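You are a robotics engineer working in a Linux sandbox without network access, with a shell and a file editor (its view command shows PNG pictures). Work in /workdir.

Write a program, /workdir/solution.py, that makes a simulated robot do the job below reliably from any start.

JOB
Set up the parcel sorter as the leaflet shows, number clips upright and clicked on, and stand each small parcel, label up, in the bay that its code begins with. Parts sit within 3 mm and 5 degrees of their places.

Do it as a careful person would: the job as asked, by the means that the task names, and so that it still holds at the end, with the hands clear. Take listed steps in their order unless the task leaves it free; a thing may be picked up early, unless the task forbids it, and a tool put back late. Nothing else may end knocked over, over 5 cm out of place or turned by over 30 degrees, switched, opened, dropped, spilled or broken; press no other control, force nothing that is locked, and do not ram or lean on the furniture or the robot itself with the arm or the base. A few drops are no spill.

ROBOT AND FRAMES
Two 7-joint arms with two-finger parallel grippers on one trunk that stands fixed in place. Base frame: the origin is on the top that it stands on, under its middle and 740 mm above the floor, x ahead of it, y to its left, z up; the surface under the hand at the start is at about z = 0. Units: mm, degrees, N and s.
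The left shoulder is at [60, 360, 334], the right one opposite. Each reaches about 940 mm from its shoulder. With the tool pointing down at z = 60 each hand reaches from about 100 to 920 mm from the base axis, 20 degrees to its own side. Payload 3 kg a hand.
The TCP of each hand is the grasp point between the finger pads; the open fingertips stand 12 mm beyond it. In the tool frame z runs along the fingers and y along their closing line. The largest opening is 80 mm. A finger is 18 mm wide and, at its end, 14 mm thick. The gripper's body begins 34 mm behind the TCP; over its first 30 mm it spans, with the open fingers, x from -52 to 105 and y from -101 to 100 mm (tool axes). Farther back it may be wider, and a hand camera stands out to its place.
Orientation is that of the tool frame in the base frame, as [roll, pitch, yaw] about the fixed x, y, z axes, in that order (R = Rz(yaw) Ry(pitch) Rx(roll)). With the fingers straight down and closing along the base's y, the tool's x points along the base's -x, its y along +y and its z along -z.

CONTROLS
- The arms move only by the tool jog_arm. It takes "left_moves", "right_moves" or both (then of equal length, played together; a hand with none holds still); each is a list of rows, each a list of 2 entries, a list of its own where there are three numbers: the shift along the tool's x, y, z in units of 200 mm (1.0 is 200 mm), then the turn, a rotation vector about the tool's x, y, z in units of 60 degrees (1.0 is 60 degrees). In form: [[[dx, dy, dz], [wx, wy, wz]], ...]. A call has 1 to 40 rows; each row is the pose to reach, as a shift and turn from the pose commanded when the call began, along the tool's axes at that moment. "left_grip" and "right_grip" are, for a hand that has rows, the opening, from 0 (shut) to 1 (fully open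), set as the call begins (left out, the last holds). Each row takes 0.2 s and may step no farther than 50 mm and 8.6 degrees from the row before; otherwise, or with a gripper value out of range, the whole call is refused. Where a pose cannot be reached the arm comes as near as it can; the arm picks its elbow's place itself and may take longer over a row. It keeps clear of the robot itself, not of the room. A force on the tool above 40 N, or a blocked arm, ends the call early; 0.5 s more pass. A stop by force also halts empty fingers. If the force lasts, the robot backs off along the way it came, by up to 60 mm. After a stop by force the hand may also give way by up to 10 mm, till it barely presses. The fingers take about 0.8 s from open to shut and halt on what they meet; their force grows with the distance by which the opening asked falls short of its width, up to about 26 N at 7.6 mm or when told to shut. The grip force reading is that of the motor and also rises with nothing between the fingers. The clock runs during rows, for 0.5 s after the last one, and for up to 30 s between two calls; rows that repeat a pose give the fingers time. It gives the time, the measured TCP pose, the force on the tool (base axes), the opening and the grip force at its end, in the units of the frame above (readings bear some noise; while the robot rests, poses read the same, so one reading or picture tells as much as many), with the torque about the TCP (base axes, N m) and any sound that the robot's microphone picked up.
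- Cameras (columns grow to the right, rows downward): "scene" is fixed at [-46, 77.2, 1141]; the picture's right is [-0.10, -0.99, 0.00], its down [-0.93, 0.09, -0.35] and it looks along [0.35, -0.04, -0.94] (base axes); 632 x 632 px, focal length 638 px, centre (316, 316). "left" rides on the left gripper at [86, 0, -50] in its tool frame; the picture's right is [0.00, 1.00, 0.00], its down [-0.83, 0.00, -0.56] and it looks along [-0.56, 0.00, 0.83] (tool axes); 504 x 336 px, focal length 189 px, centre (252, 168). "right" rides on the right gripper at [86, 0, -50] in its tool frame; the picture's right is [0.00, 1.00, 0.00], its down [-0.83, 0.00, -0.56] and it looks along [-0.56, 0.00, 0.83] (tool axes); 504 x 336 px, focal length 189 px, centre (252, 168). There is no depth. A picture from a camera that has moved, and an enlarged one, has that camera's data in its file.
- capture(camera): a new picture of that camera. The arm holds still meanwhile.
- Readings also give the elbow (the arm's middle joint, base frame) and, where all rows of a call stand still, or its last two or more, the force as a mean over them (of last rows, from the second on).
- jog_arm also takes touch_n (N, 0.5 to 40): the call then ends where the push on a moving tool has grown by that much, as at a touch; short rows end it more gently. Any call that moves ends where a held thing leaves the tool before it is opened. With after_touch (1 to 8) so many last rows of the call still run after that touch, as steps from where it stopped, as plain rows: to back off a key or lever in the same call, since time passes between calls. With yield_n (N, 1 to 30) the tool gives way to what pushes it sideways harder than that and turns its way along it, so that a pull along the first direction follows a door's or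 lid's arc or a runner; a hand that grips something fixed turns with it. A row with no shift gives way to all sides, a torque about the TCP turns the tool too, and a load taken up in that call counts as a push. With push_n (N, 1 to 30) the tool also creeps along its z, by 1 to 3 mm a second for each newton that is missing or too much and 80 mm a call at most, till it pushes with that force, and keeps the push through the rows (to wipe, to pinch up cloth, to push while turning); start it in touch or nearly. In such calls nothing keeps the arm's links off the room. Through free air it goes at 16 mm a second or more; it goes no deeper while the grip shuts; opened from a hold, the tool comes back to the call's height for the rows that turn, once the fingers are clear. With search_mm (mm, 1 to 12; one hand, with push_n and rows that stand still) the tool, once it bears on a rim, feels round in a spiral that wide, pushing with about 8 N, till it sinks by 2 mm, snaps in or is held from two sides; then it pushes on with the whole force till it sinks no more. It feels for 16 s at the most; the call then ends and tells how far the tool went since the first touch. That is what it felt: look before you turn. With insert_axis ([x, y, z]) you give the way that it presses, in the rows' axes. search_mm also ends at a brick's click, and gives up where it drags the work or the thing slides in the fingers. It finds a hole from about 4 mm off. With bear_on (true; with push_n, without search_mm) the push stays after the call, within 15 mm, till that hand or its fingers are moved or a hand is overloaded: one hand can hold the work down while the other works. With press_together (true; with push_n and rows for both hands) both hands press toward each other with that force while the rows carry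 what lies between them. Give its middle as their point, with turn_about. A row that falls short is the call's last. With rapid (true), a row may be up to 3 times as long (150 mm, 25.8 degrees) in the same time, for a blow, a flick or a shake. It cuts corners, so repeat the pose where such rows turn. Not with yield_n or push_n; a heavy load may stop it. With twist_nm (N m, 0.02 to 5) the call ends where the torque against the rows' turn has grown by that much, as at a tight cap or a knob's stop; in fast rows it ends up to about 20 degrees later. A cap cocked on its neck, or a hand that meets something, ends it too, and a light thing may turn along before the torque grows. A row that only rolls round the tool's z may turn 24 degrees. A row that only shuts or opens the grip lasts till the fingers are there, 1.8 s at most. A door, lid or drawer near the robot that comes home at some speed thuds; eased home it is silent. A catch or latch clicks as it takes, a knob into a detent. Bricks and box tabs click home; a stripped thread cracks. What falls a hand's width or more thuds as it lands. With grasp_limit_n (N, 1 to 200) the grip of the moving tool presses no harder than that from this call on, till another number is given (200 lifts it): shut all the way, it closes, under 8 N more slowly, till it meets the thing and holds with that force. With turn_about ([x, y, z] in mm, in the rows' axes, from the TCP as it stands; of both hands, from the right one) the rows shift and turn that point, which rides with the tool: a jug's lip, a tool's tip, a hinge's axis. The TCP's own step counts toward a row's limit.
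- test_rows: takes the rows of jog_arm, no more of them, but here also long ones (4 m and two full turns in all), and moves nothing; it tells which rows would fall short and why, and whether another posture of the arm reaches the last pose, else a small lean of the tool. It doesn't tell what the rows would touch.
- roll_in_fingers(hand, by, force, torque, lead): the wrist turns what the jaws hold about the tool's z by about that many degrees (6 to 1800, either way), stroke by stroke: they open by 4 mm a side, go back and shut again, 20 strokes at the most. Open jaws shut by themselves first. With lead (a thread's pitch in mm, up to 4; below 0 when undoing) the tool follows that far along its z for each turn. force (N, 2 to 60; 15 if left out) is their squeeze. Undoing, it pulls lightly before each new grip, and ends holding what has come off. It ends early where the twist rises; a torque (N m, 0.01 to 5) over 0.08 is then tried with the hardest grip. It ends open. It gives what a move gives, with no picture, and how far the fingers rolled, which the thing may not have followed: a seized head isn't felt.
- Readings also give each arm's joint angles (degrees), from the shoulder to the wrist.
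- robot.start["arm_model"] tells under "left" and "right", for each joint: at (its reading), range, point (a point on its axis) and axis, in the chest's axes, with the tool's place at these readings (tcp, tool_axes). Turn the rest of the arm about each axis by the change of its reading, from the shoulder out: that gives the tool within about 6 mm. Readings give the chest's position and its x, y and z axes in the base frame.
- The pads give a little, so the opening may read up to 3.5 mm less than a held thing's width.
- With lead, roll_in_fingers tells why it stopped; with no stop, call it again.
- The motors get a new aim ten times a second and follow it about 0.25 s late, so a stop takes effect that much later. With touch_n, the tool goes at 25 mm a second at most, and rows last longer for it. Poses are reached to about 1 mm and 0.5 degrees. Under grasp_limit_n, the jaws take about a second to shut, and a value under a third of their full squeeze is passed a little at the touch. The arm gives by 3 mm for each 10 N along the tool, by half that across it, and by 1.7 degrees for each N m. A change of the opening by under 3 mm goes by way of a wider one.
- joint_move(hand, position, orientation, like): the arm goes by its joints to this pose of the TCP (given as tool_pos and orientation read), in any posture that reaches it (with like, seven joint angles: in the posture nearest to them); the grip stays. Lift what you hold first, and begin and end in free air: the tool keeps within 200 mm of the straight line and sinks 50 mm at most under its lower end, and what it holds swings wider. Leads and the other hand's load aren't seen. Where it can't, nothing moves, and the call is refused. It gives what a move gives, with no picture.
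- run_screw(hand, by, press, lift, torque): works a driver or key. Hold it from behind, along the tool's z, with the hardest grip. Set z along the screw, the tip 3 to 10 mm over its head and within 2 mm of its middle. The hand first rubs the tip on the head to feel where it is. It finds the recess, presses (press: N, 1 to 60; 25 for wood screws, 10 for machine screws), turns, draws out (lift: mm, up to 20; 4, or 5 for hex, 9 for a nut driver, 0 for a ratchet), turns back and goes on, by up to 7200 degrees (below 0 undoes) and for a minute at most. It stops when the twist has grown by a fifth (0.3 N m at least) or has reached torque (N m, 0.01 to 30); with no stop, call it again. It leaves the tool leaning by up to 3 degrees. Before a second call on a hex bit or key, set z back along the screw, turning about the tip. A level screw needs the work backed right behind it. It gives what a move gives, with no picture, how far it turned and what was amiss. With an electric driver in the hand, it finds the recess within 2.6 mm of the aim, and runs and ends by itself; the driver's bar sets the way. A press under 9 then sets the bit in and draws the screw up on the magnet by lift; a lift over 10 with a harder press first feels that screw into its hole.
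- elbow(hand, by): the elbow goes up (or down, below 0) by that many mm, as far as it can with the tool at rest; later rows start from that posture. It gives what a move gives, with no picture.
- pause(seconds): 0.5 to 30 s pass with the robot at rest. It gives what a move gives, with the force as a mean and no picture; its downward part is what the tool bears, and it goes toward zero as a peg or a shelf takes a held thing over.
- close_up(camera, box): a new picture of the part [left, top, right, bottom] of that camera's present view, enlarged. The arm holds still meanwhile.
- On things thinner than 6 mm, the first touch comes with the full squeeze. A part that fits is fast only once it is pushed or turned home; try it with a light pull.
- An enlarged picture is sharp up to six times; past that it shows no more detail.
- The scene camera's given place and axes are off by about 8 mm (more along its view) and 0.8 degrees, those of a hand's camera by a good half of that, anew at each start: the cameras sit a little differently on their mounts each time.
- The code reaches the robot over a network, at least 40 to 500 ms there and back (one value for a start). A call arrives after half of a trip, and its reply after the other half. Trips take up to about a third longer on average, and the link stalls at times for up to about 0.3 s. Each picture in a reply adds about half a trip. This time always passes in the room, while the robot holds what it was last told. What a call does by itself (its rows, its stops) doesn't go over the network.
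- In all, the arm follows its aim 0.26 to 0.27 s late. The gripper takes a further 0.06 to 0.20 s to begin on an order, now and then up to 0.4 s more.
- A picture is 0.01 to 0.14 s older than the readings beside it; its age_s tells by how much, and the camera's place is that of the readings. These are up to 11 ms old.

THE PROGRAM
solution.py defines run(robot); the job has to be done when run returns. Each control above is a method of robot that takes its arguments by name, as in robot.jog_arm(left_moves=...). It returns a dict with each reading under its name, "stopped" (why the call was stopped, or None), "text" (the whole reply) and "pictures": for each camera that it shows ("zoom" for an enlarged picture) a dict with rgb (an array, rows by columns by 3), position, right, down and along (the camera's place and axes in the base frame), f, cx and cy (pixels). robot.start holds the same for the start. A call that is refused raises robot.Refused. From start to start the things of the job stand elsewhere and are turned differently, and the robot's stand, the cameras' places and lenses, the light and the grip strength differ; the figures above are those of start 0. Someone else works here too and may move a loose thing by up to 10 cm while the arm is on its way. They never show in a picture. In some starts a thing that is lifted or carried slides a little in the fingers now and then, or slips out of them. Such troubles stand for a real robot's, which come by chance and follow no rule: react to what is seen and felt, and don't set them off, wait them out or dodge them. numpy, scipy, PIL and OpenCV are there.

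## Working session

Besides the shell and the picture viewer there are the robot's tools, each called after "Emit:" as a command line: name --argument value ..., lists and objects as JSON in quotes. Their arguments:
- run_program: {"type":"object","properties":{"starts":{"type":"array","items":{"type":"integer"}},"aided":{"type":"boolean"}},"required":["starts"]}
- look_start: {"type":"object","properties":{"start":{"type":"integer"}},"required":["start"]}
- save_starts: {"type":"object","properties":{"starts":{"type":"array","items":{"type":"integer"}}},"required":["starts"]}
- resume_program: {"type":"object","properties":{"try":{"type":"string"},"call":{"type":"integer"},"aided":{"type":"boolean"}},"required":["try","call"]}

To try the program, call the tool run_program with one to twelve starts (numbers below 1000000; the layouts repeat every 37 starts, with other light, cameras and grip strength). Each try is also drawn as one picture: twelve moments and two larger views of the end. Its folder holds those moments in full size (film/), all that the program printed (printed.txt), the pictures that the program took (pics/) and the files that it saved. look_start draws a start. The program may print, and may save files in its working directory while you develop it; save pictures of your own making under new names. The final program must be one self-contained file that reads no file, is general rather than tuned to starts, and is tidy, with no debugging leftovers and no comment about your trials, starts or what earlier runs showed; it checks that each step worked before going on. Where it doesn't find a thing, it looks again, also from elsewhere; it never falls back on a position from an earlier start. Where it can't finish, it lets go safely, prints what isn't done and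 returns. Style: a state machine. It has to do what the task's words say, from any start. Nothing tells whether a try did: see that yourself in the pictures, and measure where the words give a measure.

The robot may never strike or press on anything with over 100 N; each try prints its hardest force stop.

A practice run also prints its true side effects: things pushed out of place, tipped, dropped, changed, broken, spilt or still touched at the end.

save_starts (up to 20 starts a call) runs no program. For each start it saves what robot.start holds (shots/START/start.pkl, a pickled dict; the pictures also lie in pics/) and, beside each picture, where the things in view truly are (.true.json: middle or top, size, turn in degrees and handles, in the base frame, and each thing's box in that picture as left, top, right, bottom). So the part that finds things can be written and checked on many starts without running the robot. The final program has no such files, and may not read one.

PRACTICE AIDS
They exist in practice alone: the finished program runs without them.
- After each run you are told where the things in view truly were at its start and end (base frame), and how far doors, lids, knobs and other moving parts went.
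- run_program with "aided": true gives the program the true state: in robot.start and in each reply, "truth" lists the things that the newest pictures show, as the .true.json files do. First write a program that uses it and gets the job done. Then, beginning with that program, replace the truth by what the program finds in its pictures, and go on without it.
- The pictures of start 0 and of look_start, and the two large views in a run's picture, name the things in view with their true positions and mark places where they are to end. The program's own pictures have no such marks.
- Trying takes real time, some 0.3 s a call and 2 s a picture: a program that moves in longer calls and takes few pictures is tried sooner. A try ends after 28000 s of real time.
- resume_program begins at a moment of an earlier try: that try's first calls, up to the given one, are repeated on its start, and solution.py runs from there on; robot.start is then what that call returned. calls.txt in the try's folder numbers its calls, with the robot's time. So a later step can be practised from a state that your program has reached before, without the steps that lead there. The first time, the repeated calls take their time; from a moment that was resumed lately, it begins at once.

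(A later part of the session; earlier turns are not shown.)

```bash
cd /workdir; cat src/e_transfer.py
```

```text
# ---------------------------------------------------------------------------- planning the transfers

CARRY_HEIGHT = {"short divider": 78, "long divider": 78, "clip": 84, "parcel": 98}  # of a part's foot
DIVIDER_LEAN = 7.0  # how far the long divider can lean in its holder
LEAFLET_GIVES = (0, 12, 26)  # how far the hand may ease the leaflet back to make room
PITCHES = {0: 0, 15: 1, -15: 1.2, 25: 2, -25: 2.4, 35: 3, -35: 4, 45: 4.5, -45: 5, 55: 6}  # of the tool, with their costs
PUSHER = 5.0  # the opening with which a part is pushed
DEAR = 11.0  # a transfer that costs more is only made if nothing better is found
AWKWARD = 10.0  # for a pick that costs more, it may be better to make room or to push the part first
HOPELESS = 20.0  # the cost that stands for no way at all
NEAR = 220.0  # parts that are closer together can be in the way of taking each other

# The turns that lay a box on each of its faces, upright first.
RESTS = [np.eye(3), turn(X, 90), turn(X, -90), turn(Y, 90), turn(Y, -90), turn(X, 180)]


@dataclass(eq=False)
class Grasp:
    tool: np.ndarray  # in the part's frame
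    width: float
    cost: float
    tip: np.ndarray = field(default_factory=pose)  # how the part moves as the fingers shut, in its frame
    exact: bool = True


@dataclass(eq=False)
class Stance:
    """How an arm stands to take or leave a part: it comes straight down from hover to tool."""
    hand: object
    tool: np.ndarray
    lift: float
    joints: np.ndarray
    park: tuple  # where the other arm waits
    opening: float
    cost: float

    @property
    def hover(self):
        return raised(self.tool, self.lift)


@dataclass(eq=False)
class Transfer:
    part: Part
    grasp: Grasp
    pick: Stance
    goal: np.ndarray
    put: Stance
    cost: float
    final: bool = False
    give: float = 0


def resting(part, rotation, x, y, level=0.0):
    return pose((x, y, level + np.abs(rotation[Z]) @ part.size / 2), rotation)


def turns_needed(part, rotation):
    """How many transfers it takes to stand a part upright; each turns it about the line between the fingers."""
    if rotation[Z, Z] > 0.7:
        return 0
    return 1 if abs(rotation[Z, X]) > 0.7 or (part.kind == "clip" and rotation[Z, Z] > -0.7) else 2


def grasps(part, at, few=False):
    """Ways to hold a part that rests at this pose, the most natural first; few leaves out the in-between ones."""
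    up_axis = np.argmax(np.abs(at[Z, :3]))
    up, height = np.eye(3)[up_axis] * np.sign(at[Z, up_axis]), part.size[up_axis]
    if part.is_divider:
        depths = {6: 0, 0: 0.5, -3: 1} if height > 10 else {-8.5: 0}
        offsets = {0: 0, 25: 1, 50: 2.5} if part.kind == "short divider" else {0: 0, 30: 1, 60: 3}
    elif part.kind == "clip":
        depths, offsets = {4: 0, 1.5: 0.3, -2: 1}, {0: 0, 5: 1}
    else:
        depths, offsets = {10: 0, 4: 0.3, 0: 0.6, -2.5: 1.2}, {0: 0, 6: 0.2, 18: 1.5, 30: 3}
    if few:
        depths, offsets = ({key: costs[key] for key in (min(costs), max(costs))} for costs in (depths, offsets))
    found = []
    for axis, side in itertools.product(range(3), (1, -1)):
        if axis == up_axis or part.size[axis] > FULLY_OPEN - 3:
            continue
        across = np.eye(3)[axis] * side
        level = np.column_stack([np.cross(up, across), across, -up])
        for depth, offset, pitch in itertools.product(depths, {*offsets, *(-o for o in offsets)}, PITCHES):
            if abs(offset) + 9 <= np.abs(level[:, X]) @ part.size / 2:
                tool = pose(up * (height / 2 - depth) + level[:, X] * offset, level @ turn(Y, pitch))
                found.append(Grasp(tool, part.size[axis], depths[depth] + offsets[abs(offset)] + PITCHES[pitch]))
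    if part.kind == "long divider" and up_axis == Z:
        foot = pose(-up * height / 2)
        found += [Grasp(g.tool, g.width, g.cost + 0.5, foot @ pose(rotation=turn(X, lean)) @ inverse(foot))
                  for g in found for lean in (DIVIDER_LEAN, -DIVIDER_LEAN)]
    return sorted(found, key=lambda grasp: grasp.cost)


def rough_grasps(part, at, step=15):
    """Grasps of a clip askew or off its middle, which do to get it out of a tight place."""
    found, top = [], at[Z, 3] + np.abs(at[Z, :3]) @ part.size / 2
    pitches = [pitch for pitch in PITCHES if abs(pitch) < 40 and part.kind == "clip"]
    for yaw, depth, pitch in itertools.product(range(0, 360, step), (4, -2), pitches):
        tool = inverse(at) @ flat(*at[:2, 3], top - depth, yaw) @ pose(rotation=DOWN @ turn(Y, pitch))
        found += [Grasp(tool, 24, 3 + abs(shift) / 15 + (depth < 0) + PITCHES[pitch], pose(tool[:3, Y] * shift), exact=False)
                  for shift in (0, 20, -20)]
    return sorted(found, key=lambda grasp: grasp.cost)


def pushers(part, at, way):
    """Tool poses behind a part from which the fingers can push it this way, with their costs, cheapest first."""
    top = at[Z, 3] + np.abs(at[Z, :3]) @ part.size / 2
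    behind = at[:3, 3] * (1, 1, 0) - way * (np.abs(way @ at[:3, :3]) @ part.size / 2 + 5)
    path, found = flat(*behind, np.degrees(np.arctan2(way[Y], way[X]))), []
    for tilt, towards, spin in itertools.product((0, 15, 30, 45, 60), range(0, 360, 30), range(0, 360, 30)):
        rotation = turn(Z, towards) @ turn(Y, tilt) @ turn(Z, spin - towards) @ DOWN
        fingers = finger_points(PUSHER) @ rotation.T
        height = max(max(top - 16, 2) - fingers[:, Z].min(), 5.5 - (PALM @ rotation[Z]).min())
        if (tilt or not towards) and height + fingers[:, Z].min() < top - 7:
            fingers = fingers[height + fingers[:, Z] < top + 2]
            ahead = fingers[:, X].max()
            front = fingers[fingers[:, X] > ahead - 2.5, Y]
            tool = path @ pose((-ahead, -(front.min() + front.max()) / 2, height), rotation)
            found.append((tool, tilt / 12 + 2 * max(0, 1 - np.ptp(front) / 24)))
    return sorted(found, key=lambda pusher: pusher[1])


class Planner:
    """Decides which part is moved next, with which grasp and to where."""

    def __init__(self, navigator):
        self.navigator, self.world, self.hands = navigator, navigator.world, navigator.hands

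    def room(self, part, at, tool, obstacles, plays=(9, 6, 4, 2.5, 1.5), least_gap=0.3, width=None):
        """The opening and a cost for tightness, or None where the gripper does not fit."""
        palm = apply(tool, PALM)
        if palm[:, Z].min() < 5 or apply(tool, finger_points(20))[:, Z].min() < 1.4:
            return None
        palm_gap = obstacles.clearance(palm, enough=14)
        if palm_gap < 2.5 or (np.abs(apply(inverse(at), palm)) < part.size / 2 + 3).all(1).any():
            return None
        if width is None:
            width = 2 * np.abs(apply(inverse(tool) @ at, corners(part.size))[:, Y]).max()
        options = []
        for play in plays:
            opening = round(min(width + 2 * play, FULLY_OPEN), 1)
            gap = obstacles.clearance(apply(tool, finger_points(opening)), enough=6)
            if gap > least_gap:
                tightness = (6 - gap) * 0.5 + max(0, min(6, plays[0]) - play) * 0.4
                options.append((tightness + 3 * max(0, least_gap + 1.2 - min(gap, play)), opening))
            if gap == 6:
                break
        if not options:
            return None
        cost, opening = min(options)
        return opening, cost + (14 - palm_gap) * 0.25

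    def stance(self, hand, part, at, tool, room, obstacles, then=()):
        opening, cost = room
        usual = max(45, CARRY_HEIGHT[part.kind] - apply(at, corners(part.size))[:, Z].min())
        for lift, extra in ((usual, 0), (48, 1.5))[:1 + (usual > 55)]:
            found = self.navigator.posture(hand, [raised(tool, lift), raised(tool, lift / 2), *then, tool], obstacles)
            if found:
                joints, park, strain = found
                cost += strain + extra + part.misgivings(hand, tool)
                return Stance(hand, tool, lift, joints, park, opening, cost)
        return None

    def picks(self, part, at, candidates, obstacles):
        """Each way to take a part with one of the candidate grasps, as a grasp and a stance."""
        for grasp in candidates:
            tool = at @ grasp.tip @ grasp.tool
            able = [hand for hand in self.hands if hand.within_reach(tool)]
            room = able and self.room(part, at, tool, obstacles)
            for hand in able if room else ():
                stance = self.stance(hand, part, at, tool, room, obstacles)
                if stance:
                    stance.cost += grasp.cost + 0.4 * (hand.parked is not None)
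                    yield grasp, stance

    def easiest(self, part, at, candidates, obstacles, limit=np.inf):
        """The cheapest pick under the limit, or None."""
        best = None
        for grasp, stance in self.picks(part, at, (g for g in candidates if g.cost + 1 < limit), obstacles):
            if stance.cost < limit:
                best, limit = (grasp, stance), stance.cost
        return best

    def hardness(self, part, at, obstacles, limit=HOPELESS):
        """About the cost of the easiest pick, up to the limit."""
        pick = self.easiest(part, at, grasps(part, at, few=True) + rough_grasps(part, at, 30), obstacles, limit)
        return pick[1].cost if pick else limit

    def tightness(self, part, obstacles):
        """The cost of the easiest way to fit the part in its place."""
        place, least = part.places(self.world.tray)[0], HOPELESS
        for grasp, hand in itertools.product(grasps(part, place, few=True), self.hands):
            stance = grasp.cost + 0.5 < least and self.put(hand, part, place, grasp, obstacles)
            if stance:
                least = min(least, grasp.cost + stance.cost)
        return least

    def crowding(self, at):
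        """A cost for lying near the arms' bases, the mast or the bench's front edge."""
        room = [norm(at[:2, 3] - hand.arm.shoulder[:2]) - 300 for hand in self.hands]
        return -np.minimum(0, room + [norm(at[:2, 3]) - 180, at[X, 3] - 130]).sum() / 20

    def put(self, hand, part, goal, grasp, obstacles):
        tool = goal @ grasp.tool
        room = tool[Z, Z] < -0.5 and hand.within_reach(tool) and self.room(part, goal, tool, obstacles, (4, 2.5, 1.5), -1.5)
        return self.stance(hand, part, goal, tool, room, obstacles) if room else None

    def cheapest(self, part, picks, goals, obstacles):
        """The best transfer from one of the picks to one of the goals, or None."""
        best, least = None, np.inf
        for grasp, pick in picks:
            for goal in goals if pick.cost < least else ():
                put = self.put(pick.hand, part, goal, grasp, obstacles)
                if put and pick.cost + put.cost < least:
                    least = pick.cost + put.cost
                    best = Transfer(part, grasp, pick, goal, put, least)
        return best

    def direct(self, part, at, obstacles, limit=HOPELESS):
        """The best way to fit an upright part with a single grasp, or None."""
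        best, places = None, part.places(self.world.tray)
        for pick in self.picks(part, at, (g for g in grasps(part, at) if g.cost + 2.5 < limit), obstacles):
            transfer = self.cheapest(part, [pick], places, obstacles) if pick[1].cost < limit else None
            if transfer and transfer.cost < limit:
                best, limit = replace(transfer, final=True), transfer.cost
        return best

    def free_spots(self, part):
        """Places on the table with room round them, the handiest first."""
        spots = lattice(220, 900, 20) + (380, 0, 0)
        gaps = self.world.obstacles([part]).add_columns(self.hands).clearance(spots[:, None], enough=130)
        gaps -= max(part.size) / 2
        reach = np.array([np.abs(norm(spots - hand.arm.shoulder * (1, 1, 0), axis=1) - 460) for hand in self.hands])
        scores = reach.min(0) / 150 + np.maximum(0, reach.max(0) - 200) / 150 - np.minimum(gaps, 85) / 25
        scores += (norm(spots - part.pose[:3, 3], axis=1) + norm(spots - self.world.tray[:3, 3], axis=1)) / 600
        chosen = []
        for index in np.argsort(scores):
            if gaps[index] > 25 and len(chosen) < 6 and all(norm(spots[index] - spot) > 110 for spot in chosen):
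                chosen.append(spots[index])
        return chosen

    def good_picks(self, part, obstacles):
        """The best pick of each sort, the cheapest first."""
        sorts, at = {}, part.pose
        picks = list(self.picks(part, at, (g for g in grasps(part, at) if g.cost < 8), obstacles))
        rough = self.easiest(part, at, rough_grasps(part, at), obstacles, min([HOPELESS] + [s.cost for _, s in picks]))
        for grasp, stance in sorted(picks + [rough] * bool(rough), key=lambda pick: pick[1].cost):
            sort = (stance.hand, *np.round(grasp.tool[:3, Y]), *np.round(grasp.tool[:3, Z] * 3))
            sorts.setdefault(sort, (grasp, stance))
        return list(sorts.values())

    def aside(self, part, obstacles, onwards=True):
        """A transfer to a free spot; onwards, to one from which the part can be fitted or is nearer to upright."""
        picks, needed = self.good_picks(part, obstacles), turns_needed(part, part.pose)
        rests = [rest for rest in RESTS if turns_needed(part, rest) == max(0, needed - 1)]
        best, least = None, 40
        for count, spot in enumerate(self.free_spots(part) if picks else ()):
            goals = [resting(part, turn(Z, yaw) @ rest, *spot[:2]) for yaw in range(0, 360, 45) for rest in rests]
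            options = filter(None, (self.cheapest(part, picks, [goal], obstacles) for goal in goals))
            for transfer in sorted(options, key=lambda transfer: transfer.cost)[:4]:
                onward = self.direct(part, transfer.goal, obstacles, least - transfer.cost) if needed < 2 else None
                cost = transfer.cost + (onward.cost if onward else np.inf if onwards and needed < 2 else 12)
                if cost < least:
                    best, least = transfer, cost
            if best and (count > 1 or least < picks[0][1].cost + 7):
                break
        return best and replace(best, cost=least + 2)

    def pusher(self, part, way, distance, obstacles, limit):
        """The stance for a push, if there is one that costs less than the limit."""
        at, best = part.pose, None
        shifts = way * np.array([[0], [0.5], [1]]) * (distance + 5)
        for tool, cost in pushers(part, at, way):
            if cost + 1 > limit:
                break
            rooms = (self.room(part, shifted(at, s), shifted(tool, s), obstacles, (PUSHER / 2,), width=0) for s in shifts)
            rooms, end = list(itertools.takewhile(bool, rooms)), shifted(tool, shifts[-1])
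            for hand in self.hands if len(rooms) == len(shifts) else ():
                stance = hand.within_reach(end) and self.stance(hand, part, at, tool, max(rooms), obstacles, [raised(end, 40), end])
                if stance and stance.cost + cost < limit:
                    stance.cost += cost
                    best, limit = stance, stance.cost
        return best

    def shove(self, part, obstacles, limit=np.inf):
        """A push along the table after which the part is easier to take; its cost includes that of taking it."""
        at, ends = part.pose, []
        fixed = self.world.obstacles([part]).add_columns(self.hands)
        skin = apply(at, box_surface(-part.size / 2, part.size / 2, 10))
        least_gap = min(4, fixed.clearance(skin) - 0.5)
        face = at[:3, np.argmin(np.abs(at[Z, :3]))] * (1, 1, 0)
        for angle in range(0, 360, 30):
            way, askew = turn(Z, angle) @ face / norm(face), angle % 90 > 0
            for distance in (35, 70, 110)[:3 - askew]:
                goal = shifted(at, way * distance)
                if fixed.clearance(skin + way * distance) < least_gap or goal[X, 3] < min(at[X, 3] - 10, 90):
                    break
                cost = self.hardness(part, goal, obstacles) + self.crowding(goal) - self.crowding(at) + 2 * askew
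                ends.append((cost + distance / 100, way, distance, goal))
        best = None
        for cost, way, distance, goal in sorted(ends, key=lambda end: end[0]):
            stance = self.pusher(part, way, distance, obstacles, min(2 * (limit - cost), HOPELESS))
            if stance:
                limit = cost + stance.cost / 2
                best = Transfer(part, None, stance, goal, replace(stance, tool=shifted(stance.tool, way * (distance + 5))), limit)
        return best

    def carry(self, part):
        """The best transfer that takes a part to its place, or to a spot from which it can get there."""
        world, found = self.world, []
        by_leaflet = norm(apply(inverse(world.leaflet), part.pose[:3, 3]) / (110, 330, np.inf), np.inf) < 1
        for give, straight in itertools.product(LEAFLET_GIVES[:1 + 2 * by_leaflet], (True, False)):
            obstacles = world.obstacles([part], give)
            if straight:
                transfer = part.upright and self.direct(part, part.pose, obstacles)
            else:
                transfer = not part.is_divider and self.aside(part, obstacles)
            if transfer:
                found.append(replace(transfer, give=give, cost=transfer.cost + give / 8))
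                if found[-1].cost < DEAR:
                    break
        return min(found, key=lambda transfer: transfer.cost, default=None)

    def clear_away(self, part):
        obstacles = self.world.obstacles([part])
        return self.aside(part, obstacles, onwards=False) or self.shove(part, obstacles)

    def make_room(self, part, site, measure, needed):
        """A transfer of a loose part that is in the way at a site, if that is worth it or needed."""
        loose = [other for other in self.world.parts
                 if not (other is part or other.done or other.is_divider or other.pose is None)]
        near = sorted((other for other in loose if difference(other.pose, site)[0] < NEAR),
                      key=lambda other: difference(other.pose, site)[0])
        now = near and measure(self.world.obstacles([part]))
        for group in [[other] for other in near] + [near[:count] for count in range(2, len(near) + 1)]:
            gain = now - measure(self.world.obstacles([part, *group]))
            transfer = gain > 3 and self.clear_away(group[-1])
            if transfer and (needed or transfer.pick.cost / 2 + 2 < gain):
                return transfer
        return None

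    def plan(self, part):
        """The next transfer on behalf of a part, or None."""
        place = part.places(self.world.tray)[0]
        helper = self.make_room(part, place, lambda obstacles: self.tightness(part, obstacles), False)
        transfer = helper or self.carry(part)
        if helper or (transfer and transfer.pick.cost < AWKWARD):
            return transfer
        helper = self.make_room(part, part.pose, lambda obstacles: self.hardness(part, part.pose, obstacles), not transfer)
        if not helper and not part.is_divider:
            helper = self.shove(part, self.world.obstacles([part]), transfer.pick.cost - 6 if transfer else np.inf)
        return helper or transfer

    def shut_in(self, part, others):
        """The other parts that are much harder to take once this one is in its place."""
        place, found = part.places(self.world.tray)[0], []
        for other in others if not part.is_divider else ():
            if other is not part and other.pose is not None and difference(other.pose, place)[0] < NEAR:
                obstacles = self.world.obstacles([part, other])
                before = self.hardness(other, other.pose, obstacles)
                if self.hardness(other, other.pose, obstacles.add_box(place, part.size)) > max(before + 2, 6):
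                    found.append(other)
        return found
```

```bash
cd /workdir; cat src/j_skills.py src/k_job.py
```

```text
# ---------------------------------------------------------------------------- handling parts

IN_GRIP = np.array([1, 0, 1, 0, 1, 0])  # the shifts and turns of a part that shut fingers leave free
# Sideways trials in the tool's frame when a part meets a rim on its way in.
FEELERS = ((0, 0), (1.5, 0), (-1.5, 0), (0, 1.2), (0, -1.2), (3, 0), (-3, 0))
SLOT_DEPTH, PEG_HEIGHT = WALL_TOP - FLOOR, PEG_TOP - WALL_TOP


class Skills:
    """Takes, pushes and fits parts, checking each step."""

    def __init__(self, eyes):
        self.eyes, self.mover, self.world = eyes, eyes.mover, eyes.world
        self.first_sight = None  # how the camera showed the held part before any slide

    def reach(self, transfer):
        """Checks that the part is still there and brings the fingers down to it."""
        part, stance, hand = transfer.part, transfer.pick, transfer.pick.hand
        hand.open()
        self.mover.go(stance)
        expected = part.pose
        if not self.eyes.confirm(hand, part) or max(difference(part.pose, expected)) > 5:
            raise Setback(f"{part} is not where it was")
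        tool = part.pose @ inverse(expected) @ stance.tool
        hand.jog(raised(tool, stance.lift), hold=3, opening=stance.opening)
        nudges = 3 if transfer.give else 0  # the leaflet slides back in jerks
        for height in (3, 0):
            while hand.jog(raised(tool, height), step=5, touch_n=12 if transfer.give else 5)["stopped"]:
                nudges -= 1
                if nudges < 0 or norm(hand.force) > 6:
                    raise Setback(f"the hand met something on its way to {part}")
        if not hand.arrived(tool):
            raise Setback(f"the {hand.name} arm does not reach {part}")
        return tool

    def push(self, transfer):
        stance, hand = transfer.pick, transfer.pick.hand
        way = transfer.put.tool[:3, 3] - stance.tool[:3, 3]
        hand.jog(shifted(self.reach(transfer), way), step=5, touch_n=8)
        hand.jog(shifted(hand.aim, -4 * way / norm(way)))
        hand.jog(raised(hand.aim, stance.lift), step=12)
        transfer.part.pose = transfer.goal

    def take(self, transfer):
        part, grasp, hand = transfer.part, transfer.grasp, transfer.pick.hand
        tool = self.reach(transfer)
        hand.grip(0)
        if abs(hand.width + 1 - grasp.width) > (3 if grasp.exact else 10):
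            raise Setback(f"the fingers did not shut on {part}")
        miss = untwist(inverse(hand.tool) @ tool)
        hand.part, hand.held, hand.held_width = part, twist(miss * IN_GRIP) @ inverse(grasp.tool), hand.width
        self.first_sight = self.eyes.held_pose(hand, hand.held)
        if difference(self.first_sight, hand.held)[0] > 3:
            hand.held = self.first_sight
        hand.jog(raised(hand.aim, transfer.pick.lift), step=12)
        self.check_hold(hand)

    def check_hold(self, hand):
        if not hand.holding:
            raise Setback(f"{hand.part} slipped out of the fingers")

    def follow_slide(self, hand):
        """Looks whether the part has slid in the fingers, and allows for it."""
        self.check_hold(hand)
        sight = self.eyes.held_pose(hand, self.first_sight)
        slide = untwist(sight @ inverse(self.first_sight)) * IN_GRIP
        if np.abs(slide).max() > 1.5:
            hand.held, self.first_sight = twist(slide) @ hand.held, sight

    def put(self, stance, goal, final):
        """Carries the held part to the goal and leaves it there."""
        hand, part = stance.hand, stance.hand.part
        self.mover.go(stance)
        fit = self.stand if not final or part.kind == "parcel" else self.slot_in if part.is_divider else self.click_on
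        feeler = 0
        for _ in range(len(FEELERS) + 2 if final else 3):
            self.follow_slide(hand)
            tool = goal @ inverse(hand.held) @ pose((*FEELERS[feeler % len(FEELERS)], 0))
            if fit(hand, tool):
                self.let_go(hand, stance.opening, stance.lift)
                part.pose = goal
                return
            feeler += not self.feel_end(hand)
            hand.jog(raised(hand.aim, 10))
        raise Setback(f"{part} does not go into its place")

    def approach(self, hand, tool, height):
        """Brings the held part to a height over its place, unless it touches something first."""
        level = max(hand.aim[Z, 3] - tool[Z, 3], height)
        hand.jog(raised(tool, level))
        if level > height + 1:
            hand.jog(raised(tool, height), step=5, touch_n=3)
        self.check_hold(hand)

    def sink(self, hand, bottom, push, tilt=np.inf):
        """Goes down in short steps, giving way sideways. Tells whether the part bore on something on the way."""
        while hand.aim[Z, 3] > bottom:
            sideways = hand.force * (1, 1, 0)
            hand.jog(shifted(hand.aim, 0.15 * sideways * (norm(sideways) > 2.5) - (0, 0, 2.5)), hold=2)
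            self.check_hold(hand)
            if hand.force[Z] > push or abs(hand.moment @ hand.tool[:3, Y]) > tilt:
                return True
        return False

    def stand(self, hand, tool):
        """Stands the held part on the table or the tray's floor, afresh if it comes down off its mark."""
        loose = hand.part.is_divider  # it has to be pressed level, and may have slid in the fingers unseen
        self.approach(hand, tool, 14 if loose else 5)
        for again in range(4):
            if again:
                hand.jog(raised(tool, 2))
            self.sink(hand, tool[Z, 3] - 12, 7 if loose else 2.5)
            miss = hand.tool[:3, 3] - tool[:3, 3]
            if miss[Z] > 3 or norm(miss[:2]) < 0.8 or loose:
                break
        return miss[Z] < (8.5 if loose else 3)

    def slot_in(self, hand, tool):
        """Lowers a divider into its slots, with a light touch where its ends enter them."""
        self.approach(hand, tool, SLOT_DEPTH + 6)
        if not self.sink(hand, tool[Z, 3] + SLOT_DEPTH - 7, 4, tilt=160):
            self.sink(hand, tool[Z, 3] - 12, 8)
        return hand.tool[Z, 3] < tool[Z, 3] + 9

    def feel_end(self, hand):
        """If one end of a short divider bears on a wall, that end is farther out than was thought."""
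        force = hand.force
        bearing = hand.tool[:3, 3] + np.cross(force, hand.moment) / max(force @ force, 1)
        along = apply(inverse(hand.tool @ hand.held), bearing)[X]
        caught = hand.part.kind == "short divider" and abs(along) > 30
        if caught:
            hand.held = hand.held @ pose((1.6 * np.sign(along), 0, 0))
        return caught

    def click_on(self, hand, tool):
        """Presses a clip on its peg, and tells whether it was heard to snap home."""
        self.approach(hand, tool, PEG_HEIGHT + 5)
        if self.sink(hand, tool[Z, 3] + PEG_HEIGHT - 2, 9) and hand.tool[Z, 3] > tool[Z, 3] + PEG_HEIGHT - 1.5:
            return False
        heard, seat = "", raised(hand.aim, tool[Z, 3] - hand.aim[Z, 3])
        for height in (4.5, 1.5, -2.5):
            reply = hand.jog(raised(seat, height), step=1.5, touch_n=20)
            heard += str(reply.get("heard"))
            if reply["stopped"]:
                break
        return "snap" in heard

    def let_go(self, hand, opening, lift):
        hand.jog(raised(hand.aim, np.clip(hand.force[Z], 0, 15) * 0.25))
        hand.grip(max(opening, hand.width + 4), hold=2)
        hand.part = None
        hand.jog(raised(hand.aim, 4))
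        hand.jog(raised(hand.aim, lift - 4), step=12)
        hand.open()

    def set_down(self, hand):
        """Leaves the held part on whatever lies below it."""
        part = hand.part
        hand.jog(raised(hand.aim, 14 - hand.aim[Z, 3]), step=12, touch_n=4)
        part.forget(hand.tool)
        self.let_go(hand, hand.width + 10, 80)


# ---------------------------------------------------------------------------- the job

PATIENCE = 8  # setbacks with one part before it is given up


class Job:
    """The state machine. Each state is a method that returns the next state."""

    def __init__(self, robot):
        readings = dict(robot.start)
        self.hands = [Hand(robot, name, readings) for name in ("left", "right")]
        self.world = World()
        navigator = Navigator(self.world, self.hands)
        self.planner, self.mover = Planner(navigator), Mover(navigator)
        self.eyes = Eyes(self.mover)
        self.skills = Skills(self.eyes)
        self.part, self.transfer = None, None
        self.false_starts, self.inspections = 0, 0

    def run(self):
        state = self.raise_hands
        while state:
            try:
                state = state()
            except Setback as setback:
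                print(f"Setback: {setback}.")
                state = self.after_setback(state)
        for part in self.world.parts:
            if not part.done:
                print(f"Not done: {part}.")

    def after_setback(self, state):
        if state == self.finish:
            return None
        if self.part is None:
            self.false_starts += 1
            return self.raise_hands if self.false_starts < 3 else self.finish
        self.part.setbacks += 1
        if state in (self.take, self.push, self.put):
            stance = self.transfer.put if state == self.put else self.transfer.pick
            self.transfer.part.failures.append((stance.hand, stance.tool))
            return self.recover
        return {self.recover: self.give_way, self.give_way: self.look_again}.get(state, self.choose)

    def raise_hands(self):
        for hand in self.hands:
            hand.jog(raised(hand.aim, max(1, 380 - hand.aim[Z, 3])), step=45)
        return self.find_tray

    def find_tray(self):
        self.eyes.find_tray()
        return self.calibrate

    def calibrate(self):
        for hand in sorted(self.hands, key=lambda hand: hand.parked is not None):
            self.eyes.photograph_tray(hand)
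        self.eyes.calibrate()
        return self.survey

    def survey(self):
        self.eyes.find_leaflet()
        self.eyes.survey(self.world.parts, ZONES)
        self.world.surveyed = True
        return self.choose

    def choose(self):
        """Picks the next part of the leaflet's first unfinished step."""
        to_do = [part for part in self.world.parts if not part.done and part.setbacks < PATIENCE]
        if not to_do:
            return self.inspect
        self.part = next((part for part in to_do if part.pose is None), None)
        if self.part:
            return self.find_part
        step = sorted((part for part in to_do if part.step == to_do[0].step), key=lambda part: part.setbacks // 3)
        self.part = next((part for part in step if not self.planner.shut_in(part, step)), step[0])
        return self.plan

    def find_part(self):
        self.eyes.find_again(self.part)
        if self.part.pose is None:
            self.part.setbacks += 3
            raise Setback(f"{self.part} is not to be seen")
        return self.choose

    def plan(self):
        shut_in = self.planner.shut_in(self.part, [part for part in self.world.parts if not part.done])
        self.transfer = (shut_in and self.planner.clear_away(shut_in[0])) or self.planner.plan(self.part)
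        self.part.transfers += 1
        if self.transfer is None or self.part.transfers > 3 * PATIENCE:
            self.part.setbacks += 2
            raise Setback(f"there is no way to move {self.part}")
        return self.take if self.transfer.grasp else self.push

    def push(self):
        self.skills.push(self.transfer)
        return self.check

    def take(self):
        self.skills.take(self.transfer)
        return self.put

    def put(self):
        self.skills.put(self.transfer.put, self.transfer.goal, self.transfer.final)
        return self.check

    def check(self):
        """Looks at the part that was just left, and at the leaflet if that was eased back."""
        transfer, part, hand = self.transfer, self.transfer.part, self.transfer.pick.hand
        hand.open()
        if not self.eyes.confirm(hand, part):
            self.eyes.measure([part])
        part.done = transfer.final and part.fits(self.world.tray)
        if transfer.give:
            self.eyes.find_leaflet()
        if transfer.final and not part.done:
            raise Setback(f"{part} does not sit as it should")
        return self.choose

    def recover(self):
        """Takes a part that is still held back to where it came from, or draws the empty hand up."""
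        transfer, part, hand = self.transfer, self.transfer.part, self.transfer.pick.hand
        if hand.holding:
            self.skills.put(transfer.pick, part.pose, final=False)
            if part.is_divider:
                part.forget(part.pose)
        else:
            if hand.part:
                part.forget(hand.tool)
            hand.part = None
            hand.grip(max(hand.width, transfer.pick.opening), hold=2)
            hand.jog(raised(hand.aim, max(1, transfer.pick.hover[Z, 3] - hand.aim[Z, 3])), step=12)
        return self.look_again

    def give_way(self):
        hand = self.transfer.pick.hand
        if hand.part:
            self.skills.set_down(hand)
        return self.look_again

    def look_again(self):
        self.transfer.pick.hand.open()
        part = self.transfer.part
        self.eyes.recheck(part.last_place if part.pose is None else part.pose[:3, 3])
        return self.choose

    def inspect(self):
        """Measures all clips and parcels in the tray once more; any that is amiss is done again."""
        self.inspections += 1
        fitted = [part for part in self.world.parts if part.done and not part.is_divider]
        if self.inspections > 3:
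            return self.finish
        self.eyes.measure(fitted)
        for part in fitted:
            part.done = part.fits(self.world.tray)
        return self.finish if all(part.done for part in fitted) else self.choose

    def finish(self):
        for hand in self.hands:
            self.mover.park(hand, PARKS[0])
        return None


def run(robot):
    Job(robot).run()
```

```bash
cd /workdir; cat src/g_looks.py src/i_eyes.py
```

```text
# ---------------------------------------------------------------------------- what the things look like

# Outlines of the bold digits on tray, clips and labels: x, y, x, y ... for a height of 200.
DIGITS = {
    1: [(-11, 100, -61, 67, -61, 36, -13, 66, -13, -70, -62, -70, -62, -100, 73, -100, 73, -70, 27, -70, 27, 100)],
    2: [(-37, 95, -64, 68, -69, 46, -29, 44, -22, 62, -3, 71, 15, 66, 24, 45, 17, 25, -35, -22, -60, -52, -70, -72,
         -70, -99, 69, -99, 69, -67, -23, -67, -4, -42, 32, -14, 54, 10, 66, 42, 60, 74, 44, 92, 21, 101, -14, 102)],
    3: [(-9, 104, -40, 95, -63, 75, -69, 49, -32, 45, -23, 66, -5, 72, 17, 66, 23, 45, 14, 25, -24, 19, -24, -13,
         12, -16, 27, -35, 24, -57, -1, -68, -23, -61, -34, -41, -74, -45, -66, -73, -50, -90, -26, -99, 14, -101,
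         48, -89, 68, -60, 71, -37, 62, -15, 29, 4, 57, 22, 65, 48, 59, 76, 44, 92, 21, 102)],
    4: [(53, 100, 8, 100, -76, -29, -76, -59, 14, -59, 14, -100, 53, -100, 53, -59, 79, -59, 79, -30, 53, -30),
        (14, 62, 14, -30, -42, -30)],
    5: [(-58, 100, -65, -10, -29, -12, -13, 0, 5, 1, 23, -10, 31, -33, 17, -63, -7, -68, -33, -46, -71, -50, -53, -84,
         -28, -97, 9, -100, 49, -85, 67, -61, 73, -32, 67, -3, 48, 23, 13, 35, -24, 27, -22, 70, 58, 70, 58, 100)],
    6: [(-12, 102, -51, 76, -65, 46, -70, 13, -70, -25, -63, -59, -47, -82, -22, -98, 12, -102, 36, -95, 57, -78,
         69, -50, 70, -23, 58, 9, 29, 28, -2, 29, -30, 12, -26, 43, -19, 59, -3, 70, 18, 65, 27, 50, 63, 59, 53, 83,
         16, 103), (-8, -2, 18, -6, 29, -31, 22, -61, 3, -70, -21, -57, -28, -26)]}

# Colours, at an exposure that shows the bench as BENCH.
BENCH, WHITE, INK, CARD, PAPER = (135, 135, 135), (232, 232, 235), (50, 48, 45), (135, 112, 68), (165, 160, 152)
COLOURS = {1: (185, 50, 48), 2: (215, 108, 35), 3: (205, 173, 35), 4: (50, 133, 70), 5: (45, 90, 178), 6: (108, 60, 155)}
SURE = 0.62  # the least agreement at which a thing counts as seen

# The turns that leave a box's shape as it is.
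FLIPS = [pose(rotation=rotation) for rotation in (np.eye(3), turn(Z, 180), turn(X, 180), turn(Y, 180))]


def rectangle(x0, x1, y0, y1):
    return [(x0, y0), (x1, y0), (x1, y1), (x0, y1)]


def tray_edges():
    edges = Edges()
    for number, (x, y) in BAYS.items():
        edges.digit(str(number), flat(x, y, FLOOR, -90), number, 36.7, contrast(BENCH, INK) * 0.8)
    return edges


def leaflet_edges():
    """The leaflet's three darkest drawings, and the rim of its sheet."""
    edges, sheet = Edges(1.5), pose(rotation=turn(Y, -LEAFLET_LEAN) @ turn(Z, -90))
    drawings = {"tray": [(-195, 201), (-117, 181), (-104, 213), (-182, 230)], "above": rectangle(110.4, 192.5, 46, 86.5),
                "sorter": [(6, 66), (83, 46.5), (96, 79), (19, 97)]}
    for group, polygon in drawings.items():
        edges.outline(group, sheet, polygon, contrast(INK, PAPER), 6)
    edges.outline("sheet", sheet, rectangle(-210, 210, 0, 297), contrast(PAPER, BENCH), 20)
    return edges


@lru_cache(None)
def part_edges(part):
    edges, (length, width, height) = Edges(1.8 if part.kind == "parcel" else 0.6), part.size
    top = pose((0, 0, height / 2))
    if part.kind == "clip":
        colour = COLOURS[part.number]
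        edges.silhouette("shape", part.size, 2, contrast(np.multiply(colour, 0.8), BENCH), 2)
        edges.digit("digit", top, part.number, 13.2, contrast(INK if part.number in (2, 3) else WHITE, colour))
    elif part.kind == "parcel":
        edges.silhouette("shape", part.size, 3, contrast(np.multiply(CARD, 0.7), BENCH), 6)
        edges.outline("label", top @ pose((11.15, 0.2, -0.4)), rectangle(-28, 28, -18, 18), contrast(WHITE, CARD), 4)
        edges.digit("digit", top @ pose((-8.05, 1.55, -0.4)), part.number, 13.2, contrast(INK, WHITE))
        for quarter, (x, way) in itertools.product(range(4), ((4.4, -1), (21.9, 1))):
            face = turn(X, 90 * quarter)
            _, across, out = np.abs(face.T @ part.size) / 2
            a, b = (face @ (x - length / 2, end * way * (across - 3), out - 0.7) for end in (-1, 1))
            edges.line("band", a, b, face[:, Z], contrast(COLOURS[part.number], CARD), 5)
    else:
        spans = [(-length / 2, -3.1), (3.1, length / 2)] if part.kind == "short divider" else [(-length / 2, length / 2)]
        change = contrast(WHITE, np.add(WHITE, BENCH) / 2)
        for x0, x1 in spans:
            ring = apply(top, np.c_[rectangle(x0, x1, -width / 2, width / 2), np.zeros(4)])
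            for a, b in (ring[:2], ring[2:]):
                edges.line("rim", a, b, top[:3, Z], change, 4)
            for a, b, way in ((ring[1], ring[2], 1), (ring[3], ring[0], -1)):
                edges.line("ends", a + (b - a) * 0.15, b - (b - a) * 0.15, top[:3, Z], change, 0.8, (way * 0.01, 0, 0))
    return edges


def belief(part, pictures, at):
    """How well pictures bear out that the part is at this pose."""
    agreements = [part_edges(part).agreement(picture, at) for picture in pictures]
    best = {group: max(a.get(group, -1) for a in agreements) for a in agreements for group in a}
    scores = list(best.values()) or [0.0]
    if part.kind == "parcel" and "digit" in best:  # glare on a parcel's top can wipe out all but the print
        return (2 * best["digit"] + np.mean(scores)) / 3 - 0.15
    return (np.mean(scores) + min(scores)) / 2


def marks(part):
    """The outlines that tell most exactly where an upright part is; parcels are dented and bulge."""
    return part_edges(part).only(*{"parcel": ("label", "digit", "band"), "clip": ("shape", "digit")}.get(part.kind, ["rim"]))


def colour_spots(picture, number):
    """Middles and areas (in pixels) of the patches that have the colour of a number."""
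    hue, saturation, value = np.moveaxis(cv2.cvtColor(picture.rgb, cv2.COLOR_RGB2HSV), -1, 0)
    own_hue, own_saturation, _ = cv2.cvtColor(np.float32([[COLOURS[number]]]), cv2.COLOR_RGB2HSV)[0, 0]
    warm = number in (2, 3)  # these two are near the colour of cardboard and wood
    mask = (np.abs((hue - own_hue + 180) % 360 - 180) < (7.5 if warm else 18)) & (value > 25) & (picture.free > 0)
    mask &= saturation > own_saturation * (0.7 if warm else 0.5)
    _, _, stats, middles = cv2.connectedComponentsWithStats(cv2.dilate(mask.astype(np.uint8), np.ones((3, 3))))
    return list(zip(middles[1:], stats[1:, cv2.CC_STAT_AREA]))


def recognise(part, picture, spot, rests=RESTS[:1], level=0.0):
    """The likeliest pose of a clip or parcel whose colour shows at a pixel, and the belief in it."""
    edges, parcel = part_edges(part), part.kind == "parcel"
    coarse = edges.only("shape", "label", "band", every=2)
    gap, slack, yaws = (3, 24, range(0, 360, 8)) if parcel else (2, 10, range(0, 180, 12))
    mark = np.array([13 - part.size[X] / 2 if parcel else 0, 0, 0])
    found = []
    for rest in rests:
        poses = []
        for rotation in turn(Z, yaws) @ rest:
            at = resting(part, rotation, 0, 0, level)
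            middle = picture.at_height(spot, level + (at[Z, 3] - level) * 1.6) - rotation @ mark
            poses.append(shifted(at, middle * (1, 1, 0)))
        for at in coarse.scan(picture, poses, lattice(slack, slack, gap), gap, keep=2):
            at = coarse.settle(picture, at, 2 * gap)
            for flip in FLIPS[:1 if parcel else 2]:
                fitted = edges.settle(picture, at @ flip, gap)
                found.append((fitted, belief(part, [picture], fitted)))
    return max(found, key=lambda entry: entry[1], default=(None, 0.0))


# ---------------------------------------------------------------------------- looking

# Places to look at for loose parts, in the tray's frame; the likeliest come first.
ZONES = [(120, 370), (-30, 100), (0, -430), (-30, -170), (260, -380), (260, 330), (-150, 420), (-100, -680),
         (200, -680), (-220, -200), (-220, 150), (120, 0)]
TRAY_SPREAD, MOUNT_SPREAD = (20, 20, 2), (4, 4, 5, 0.5, 0.5, 0.5)  # how far off they may be before calibration


class Eyes:
    """Finds things with the hands' cameras and notes them in the world."""

    def __init__(self, mover):
        self.mover, self.navigator, self.world, self.hands = mover, mover.navigator, mover.world, mover.hands
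        self.tray_pictures = []

    def wide_picture(self, hand):
        picture = hand.photograph()
        gains = picture.white_balance()
        picture.rgb *= np.float32(gains)
        hand.balance = hand.balance * gains
        return picture

    def find_tray(self):
        edges = tray_edges()
        for y, heading in ((-145, 0), (200, 0), (-450, 0), (-145, 60), (200, -60), (-450, 60)):
            hand = self.mover.overlook(np.array([300, y, 0]), 560, heading)
            if hand is None:
                continue
            picture = self.wide_picture(hand)
            poses = [flat(300, y, 0, yaw) for yaw in ((-4, 0, 4) if heading == 0 else range(-20, 21, 4))]
            for at in edges.only(*edges.groups, every=2).scan(picture, poses, lattice(110, 420, 4), 3.2, keep=1):
                at = edges.settle(picture, at, 8)
                if sum(score > SURE for score in edges.agreement(picture, at).values()) >= 5:
                    self.world.tray = at
                    self.tray_pictures.append(picture)
                    return
        raise Setback("the tray is not to be seen")

    def photograph_tray(self, hand):
        """Takes pictures of the tray's digits from the sides that tell most about camera and tray."""
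        tray = self.world.tray
        digits = np.array([(*xy, FLOOR) for xy in BAYS.values()])

        def information(viewpoint):
            def pixels(numbers):
                view = hand.view_from(hand.arm.tool(viewpoint.joints), twist(numbers[3:]))
                return view.project(apply(tray @ flat(*numbers[:2], 0, numbers[2]), digits))

            seen = pixels(np.zeros(9))
            slopes = np.array([(pixels(step / 100) - seen)[hand.view.clear(seen)].ravel() * 100 for step in np.eye(9)])
            return slopes @ slopes.T / 0.1 ** 2

        gains = {viewpoint: information(viewpoint) for y, distance in itertools.product((-130, 0, 130), (240, 420))
                 for viewpoint in self.navigator.viewpoints(hand, apply(tray, (0, y, 0)), distance, slopes=(85, 60))}
        known = np.diag(np.array(TRAY_SPREAD + MOUNT_SPREAD, float) ** -2)
        for count in range(4):
            viewpoint = self.mover.visit(gains, lambda v: 0.15 * v.strain - np.linalg.slogdet(known + gains[v])[1])
            if viewpoint is None:
                raise Setback(f"the {hand.name} camera cannot be brought over the tray")
            known = known + gains.pop(viewpoint)
            if count == 0:
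                self.wide_picture(hand)
            self.tray_pictures.append(hand.photograph(apply(tray, corners((120, 260, 12)))))

    def calibrate(self):
        """Works out how the cameras sit on their mounts, and where exactly the tray is."""
        edges, start = tray_edges(), self.world.tray

        def unpack(numbers):
            mounts = {hand: twist(numbers[3 + 6 * k:9 + 6 * k]) for k, hand in enumerate(self.hands)}
            return start @ flat(numbers[0], numbers[1], 0, numbers[2]), mounts

        def place(numbers, picture):
            tray, mounts = unpack(numbers)
            return picture.camera @ inverse(picture.stated @ mounts[picture.hand]) @ tray

        numbers = edges.align(self.tray_pictures, place, TRAY_SPREAD + MOUNT_SPREAD * 2, 14)
        scores = [s for p in self.tray_pictures for s in edges.agreement(p, place(numbers, p)).values()]
        if np.median(scores) < 0.85:
            raise Setback("the pictures of the tray do not agree")
        self.world.tray, mounts = unpack(numbers)
        for hand in self.hands:
            hand.mount = mounts[hand]

    def find_leaflet(self):
        edges, expected = leaflet_edges(), self.world.tray @ flat(215, 0, 0)
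        poses = [expected @ flat(0, 0, 0, yaw) for yaw in range(-14, 15, 2)]
        for heading in (0, 50, -50):
            hand = self.mover.overlook(apply(expected, (30, 0, 60)), 480, heading, slope=70)
            if hand is None:
                continue
            picture = self.wide_picture(hand)
            for at in edges.scan(picture, poses, lattice(60, 110, 4), 3.5):
                at = edges.settle(picture, at, 6)
                if sum(score > 0.8 for score in edges.agreement(picture, at).values()) >= 2:
                    self.world.leaflet = at
                    return
        raise Setback("the leaflet is not to be seen")

    def find_stored(self, hand, parts):
        """Looks for dividers in their holders."""
        expected = [self.world.tray @ part.stored for part in parts]
        picture = hand.photograph(np.vstack([apply(at, corners(part.size + 50)) for at, part in zip(expected, parts)]))
        for part, near in zip(parts, expected):
            edges = part_edges(part)
            poses = [near @ flat(0, 0, 0, yaw) for yaw in (-2, 0, 2)]
            for at in edges.scan(picture, poses, lattice(16, 16, 2), 2, keep=1):
                at = edges.settle(picture, at, 3)
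                if belief(part, [picture], at) > SURE:
                    along, across, *_, askew = untwist(inverse(near) @ at)
                    in_slot = abs(across) < 6 and abs(askew) < 3
                    part.pose = near @ pose((along * (abs(along) > 1.5), 0, 0)) if in_slot else at

    def explained(self, picture, pixel):
        """Whether a pixel shows a known part, the leaflet, the other kit or a wall."""
        world, known = self.world, Obstacles()
        for block in OTHER_KIT_BLOCKS + WALL_BLOCKS:
            known.add(world.tray, *block)
        for part in world.parts:
            if part.pose is not None and not part.is_divider:
                known.add_box(part.pose, part.size)
        if world.leaflet is not None:
            depth, width, height = LEAFLET_SIZE
            known.add(world.leaflet, 10, depth, 10 - width / 2, width / 2 - 10, height, LEAFLET_LEAN)
        sight = np.array([picture.at_height(pixel, height) for height in range(12, 280, 6)])
        return known.clearance(sight) < 1

    def search(self, hand):
        """Looks for all missing clips and parcels from where the hand is."""
        wide = self.wide_picture(hand)
        for number in COLOURS:
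            for pixel, area in sorted(colour_spots(wide, number), key=lambda spot: -spot[1]):
                missing = [p for p in self.world.parts if p.pose is None and p.number == number and not p.is_divider]
                middle = wide.at_height(pixel, 35)
                area /= wide.scale(pose(middle)) ** 2
                if not missing or not 130 < area < 9000 or self.explained(wide, pixel):
                    continue
                zoom = hand.photograph(middle + corners((150, 150, 30)))
                self.identify(zoom, zoom.project(middle), missing)

    def identify(self, zoom, pixel, parts):
        spots = [spot for spot in colour_spots(zoom, parts[0].number) if norm(spot[0] - pixel) < 50]
        if spots:
            pixel = max(spots, key=lambda spot: spot[1])[0]
        for part in parts:
            at, score = recognise(part, zoom, pixel)
            if score > SURE and "digit" in part_edges(part).agreement(zoom, at):
                part.pose = at
                return

    def survey(self, wanted, zones, heading=0, distance=520):
        """Looks at zones of the bench until the wanted parts are found."""
        world = self.world
        for zone in zones:
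            if all(part.pose is not None for part in wanted):
                return
            hand = self.mover.overlook(apply(world.tray, (*zone, 0)), distance, heading)
            if hand is None:
                continue
            for kind in ("short divider", "long divider"):
                parts = [part for part in world.parts if part.kind == kind and part.pose is None]
                if parts and norm(parts[0].stored[:2, 3] - zone) < 230:
                    self.find_stored(hand, parts)
            self.search(hand)

    def find_again(self, part):
        """Looks for a part round its last place first, then all over the bench from other sides."""
        if part.last_place is not None:
            for heading in (0, 90, -90):
                self.survey([part], [apply(inverse(self.world.tray), part.last_place)[:2]], heading, 380)
        self.survey([part], ZONES, (70, -70, 0)[part.setbacks % 3], 420)

    def measure(self, parts):
        """Measures parts anew from above; a part that no view bears out is forgotten."""
        missed = []
        for heading in (0, 90, -90):
            hand = parts and self.mover.overlook(np.mean([part.pose[:3, 3] for part in parts], 0), 400, heading)
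            if hand:
                parts = missed = [part for part in parts if not self.confirm(hand, part)]
        for part in missed:
            part.forget(part.pose)

    def recheck(self, place):
        """Measures the loose parts round a place where something went amiss."""
        self.measure([part for part in self.world.parts
                      if not part.done and part.pose is not None and norm(part.pose[:2, 3] - place[:2]) < 190])

    def confirm(self, hand, part):
        """Tells whether the hand's camera shows the part close to its pose, and refines that."""
        picture = hand.photograph(apply(part.pose, corners(part.size + 16)))
        seen = marks(part).settle(picture, part.pose, 5)
        if part.is_divider:  # its slots hold it more exactly than its rim shows it
            return (marks(part).agreement(picture, seen).get("rim", 0) > 0.35
                    and np.abs(untwist(inverse(part.pose) @ seen)[[1, 5]]).max() < 5)
        sure = belief(part, [picture], seen) > SURE
        part.pose = seen if sure else part.pose
        return sure

    def held_pose(self, hand, expected):
        """Where the picture shows the held part in the tool's frame. A divider is edge-on, and shows nothing."""
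        part, tool = hand.part, hand.tool
        if part.is_divider:
            return expected
        picture = hand.photograph(apply(tool @ expected, corners(part.size + 24)))
        for reach in (4, 10):
            def place(six, _=None):
                return tool @ twist(six) @ expected

            at = place(marks(part).align([picture], place, (reach, 0.7, reach, 1, 2 * reach, 1), reach))
            if belief(part, [picture], at) > SURE:
                return inverse(tool) @ at
        return expected
```

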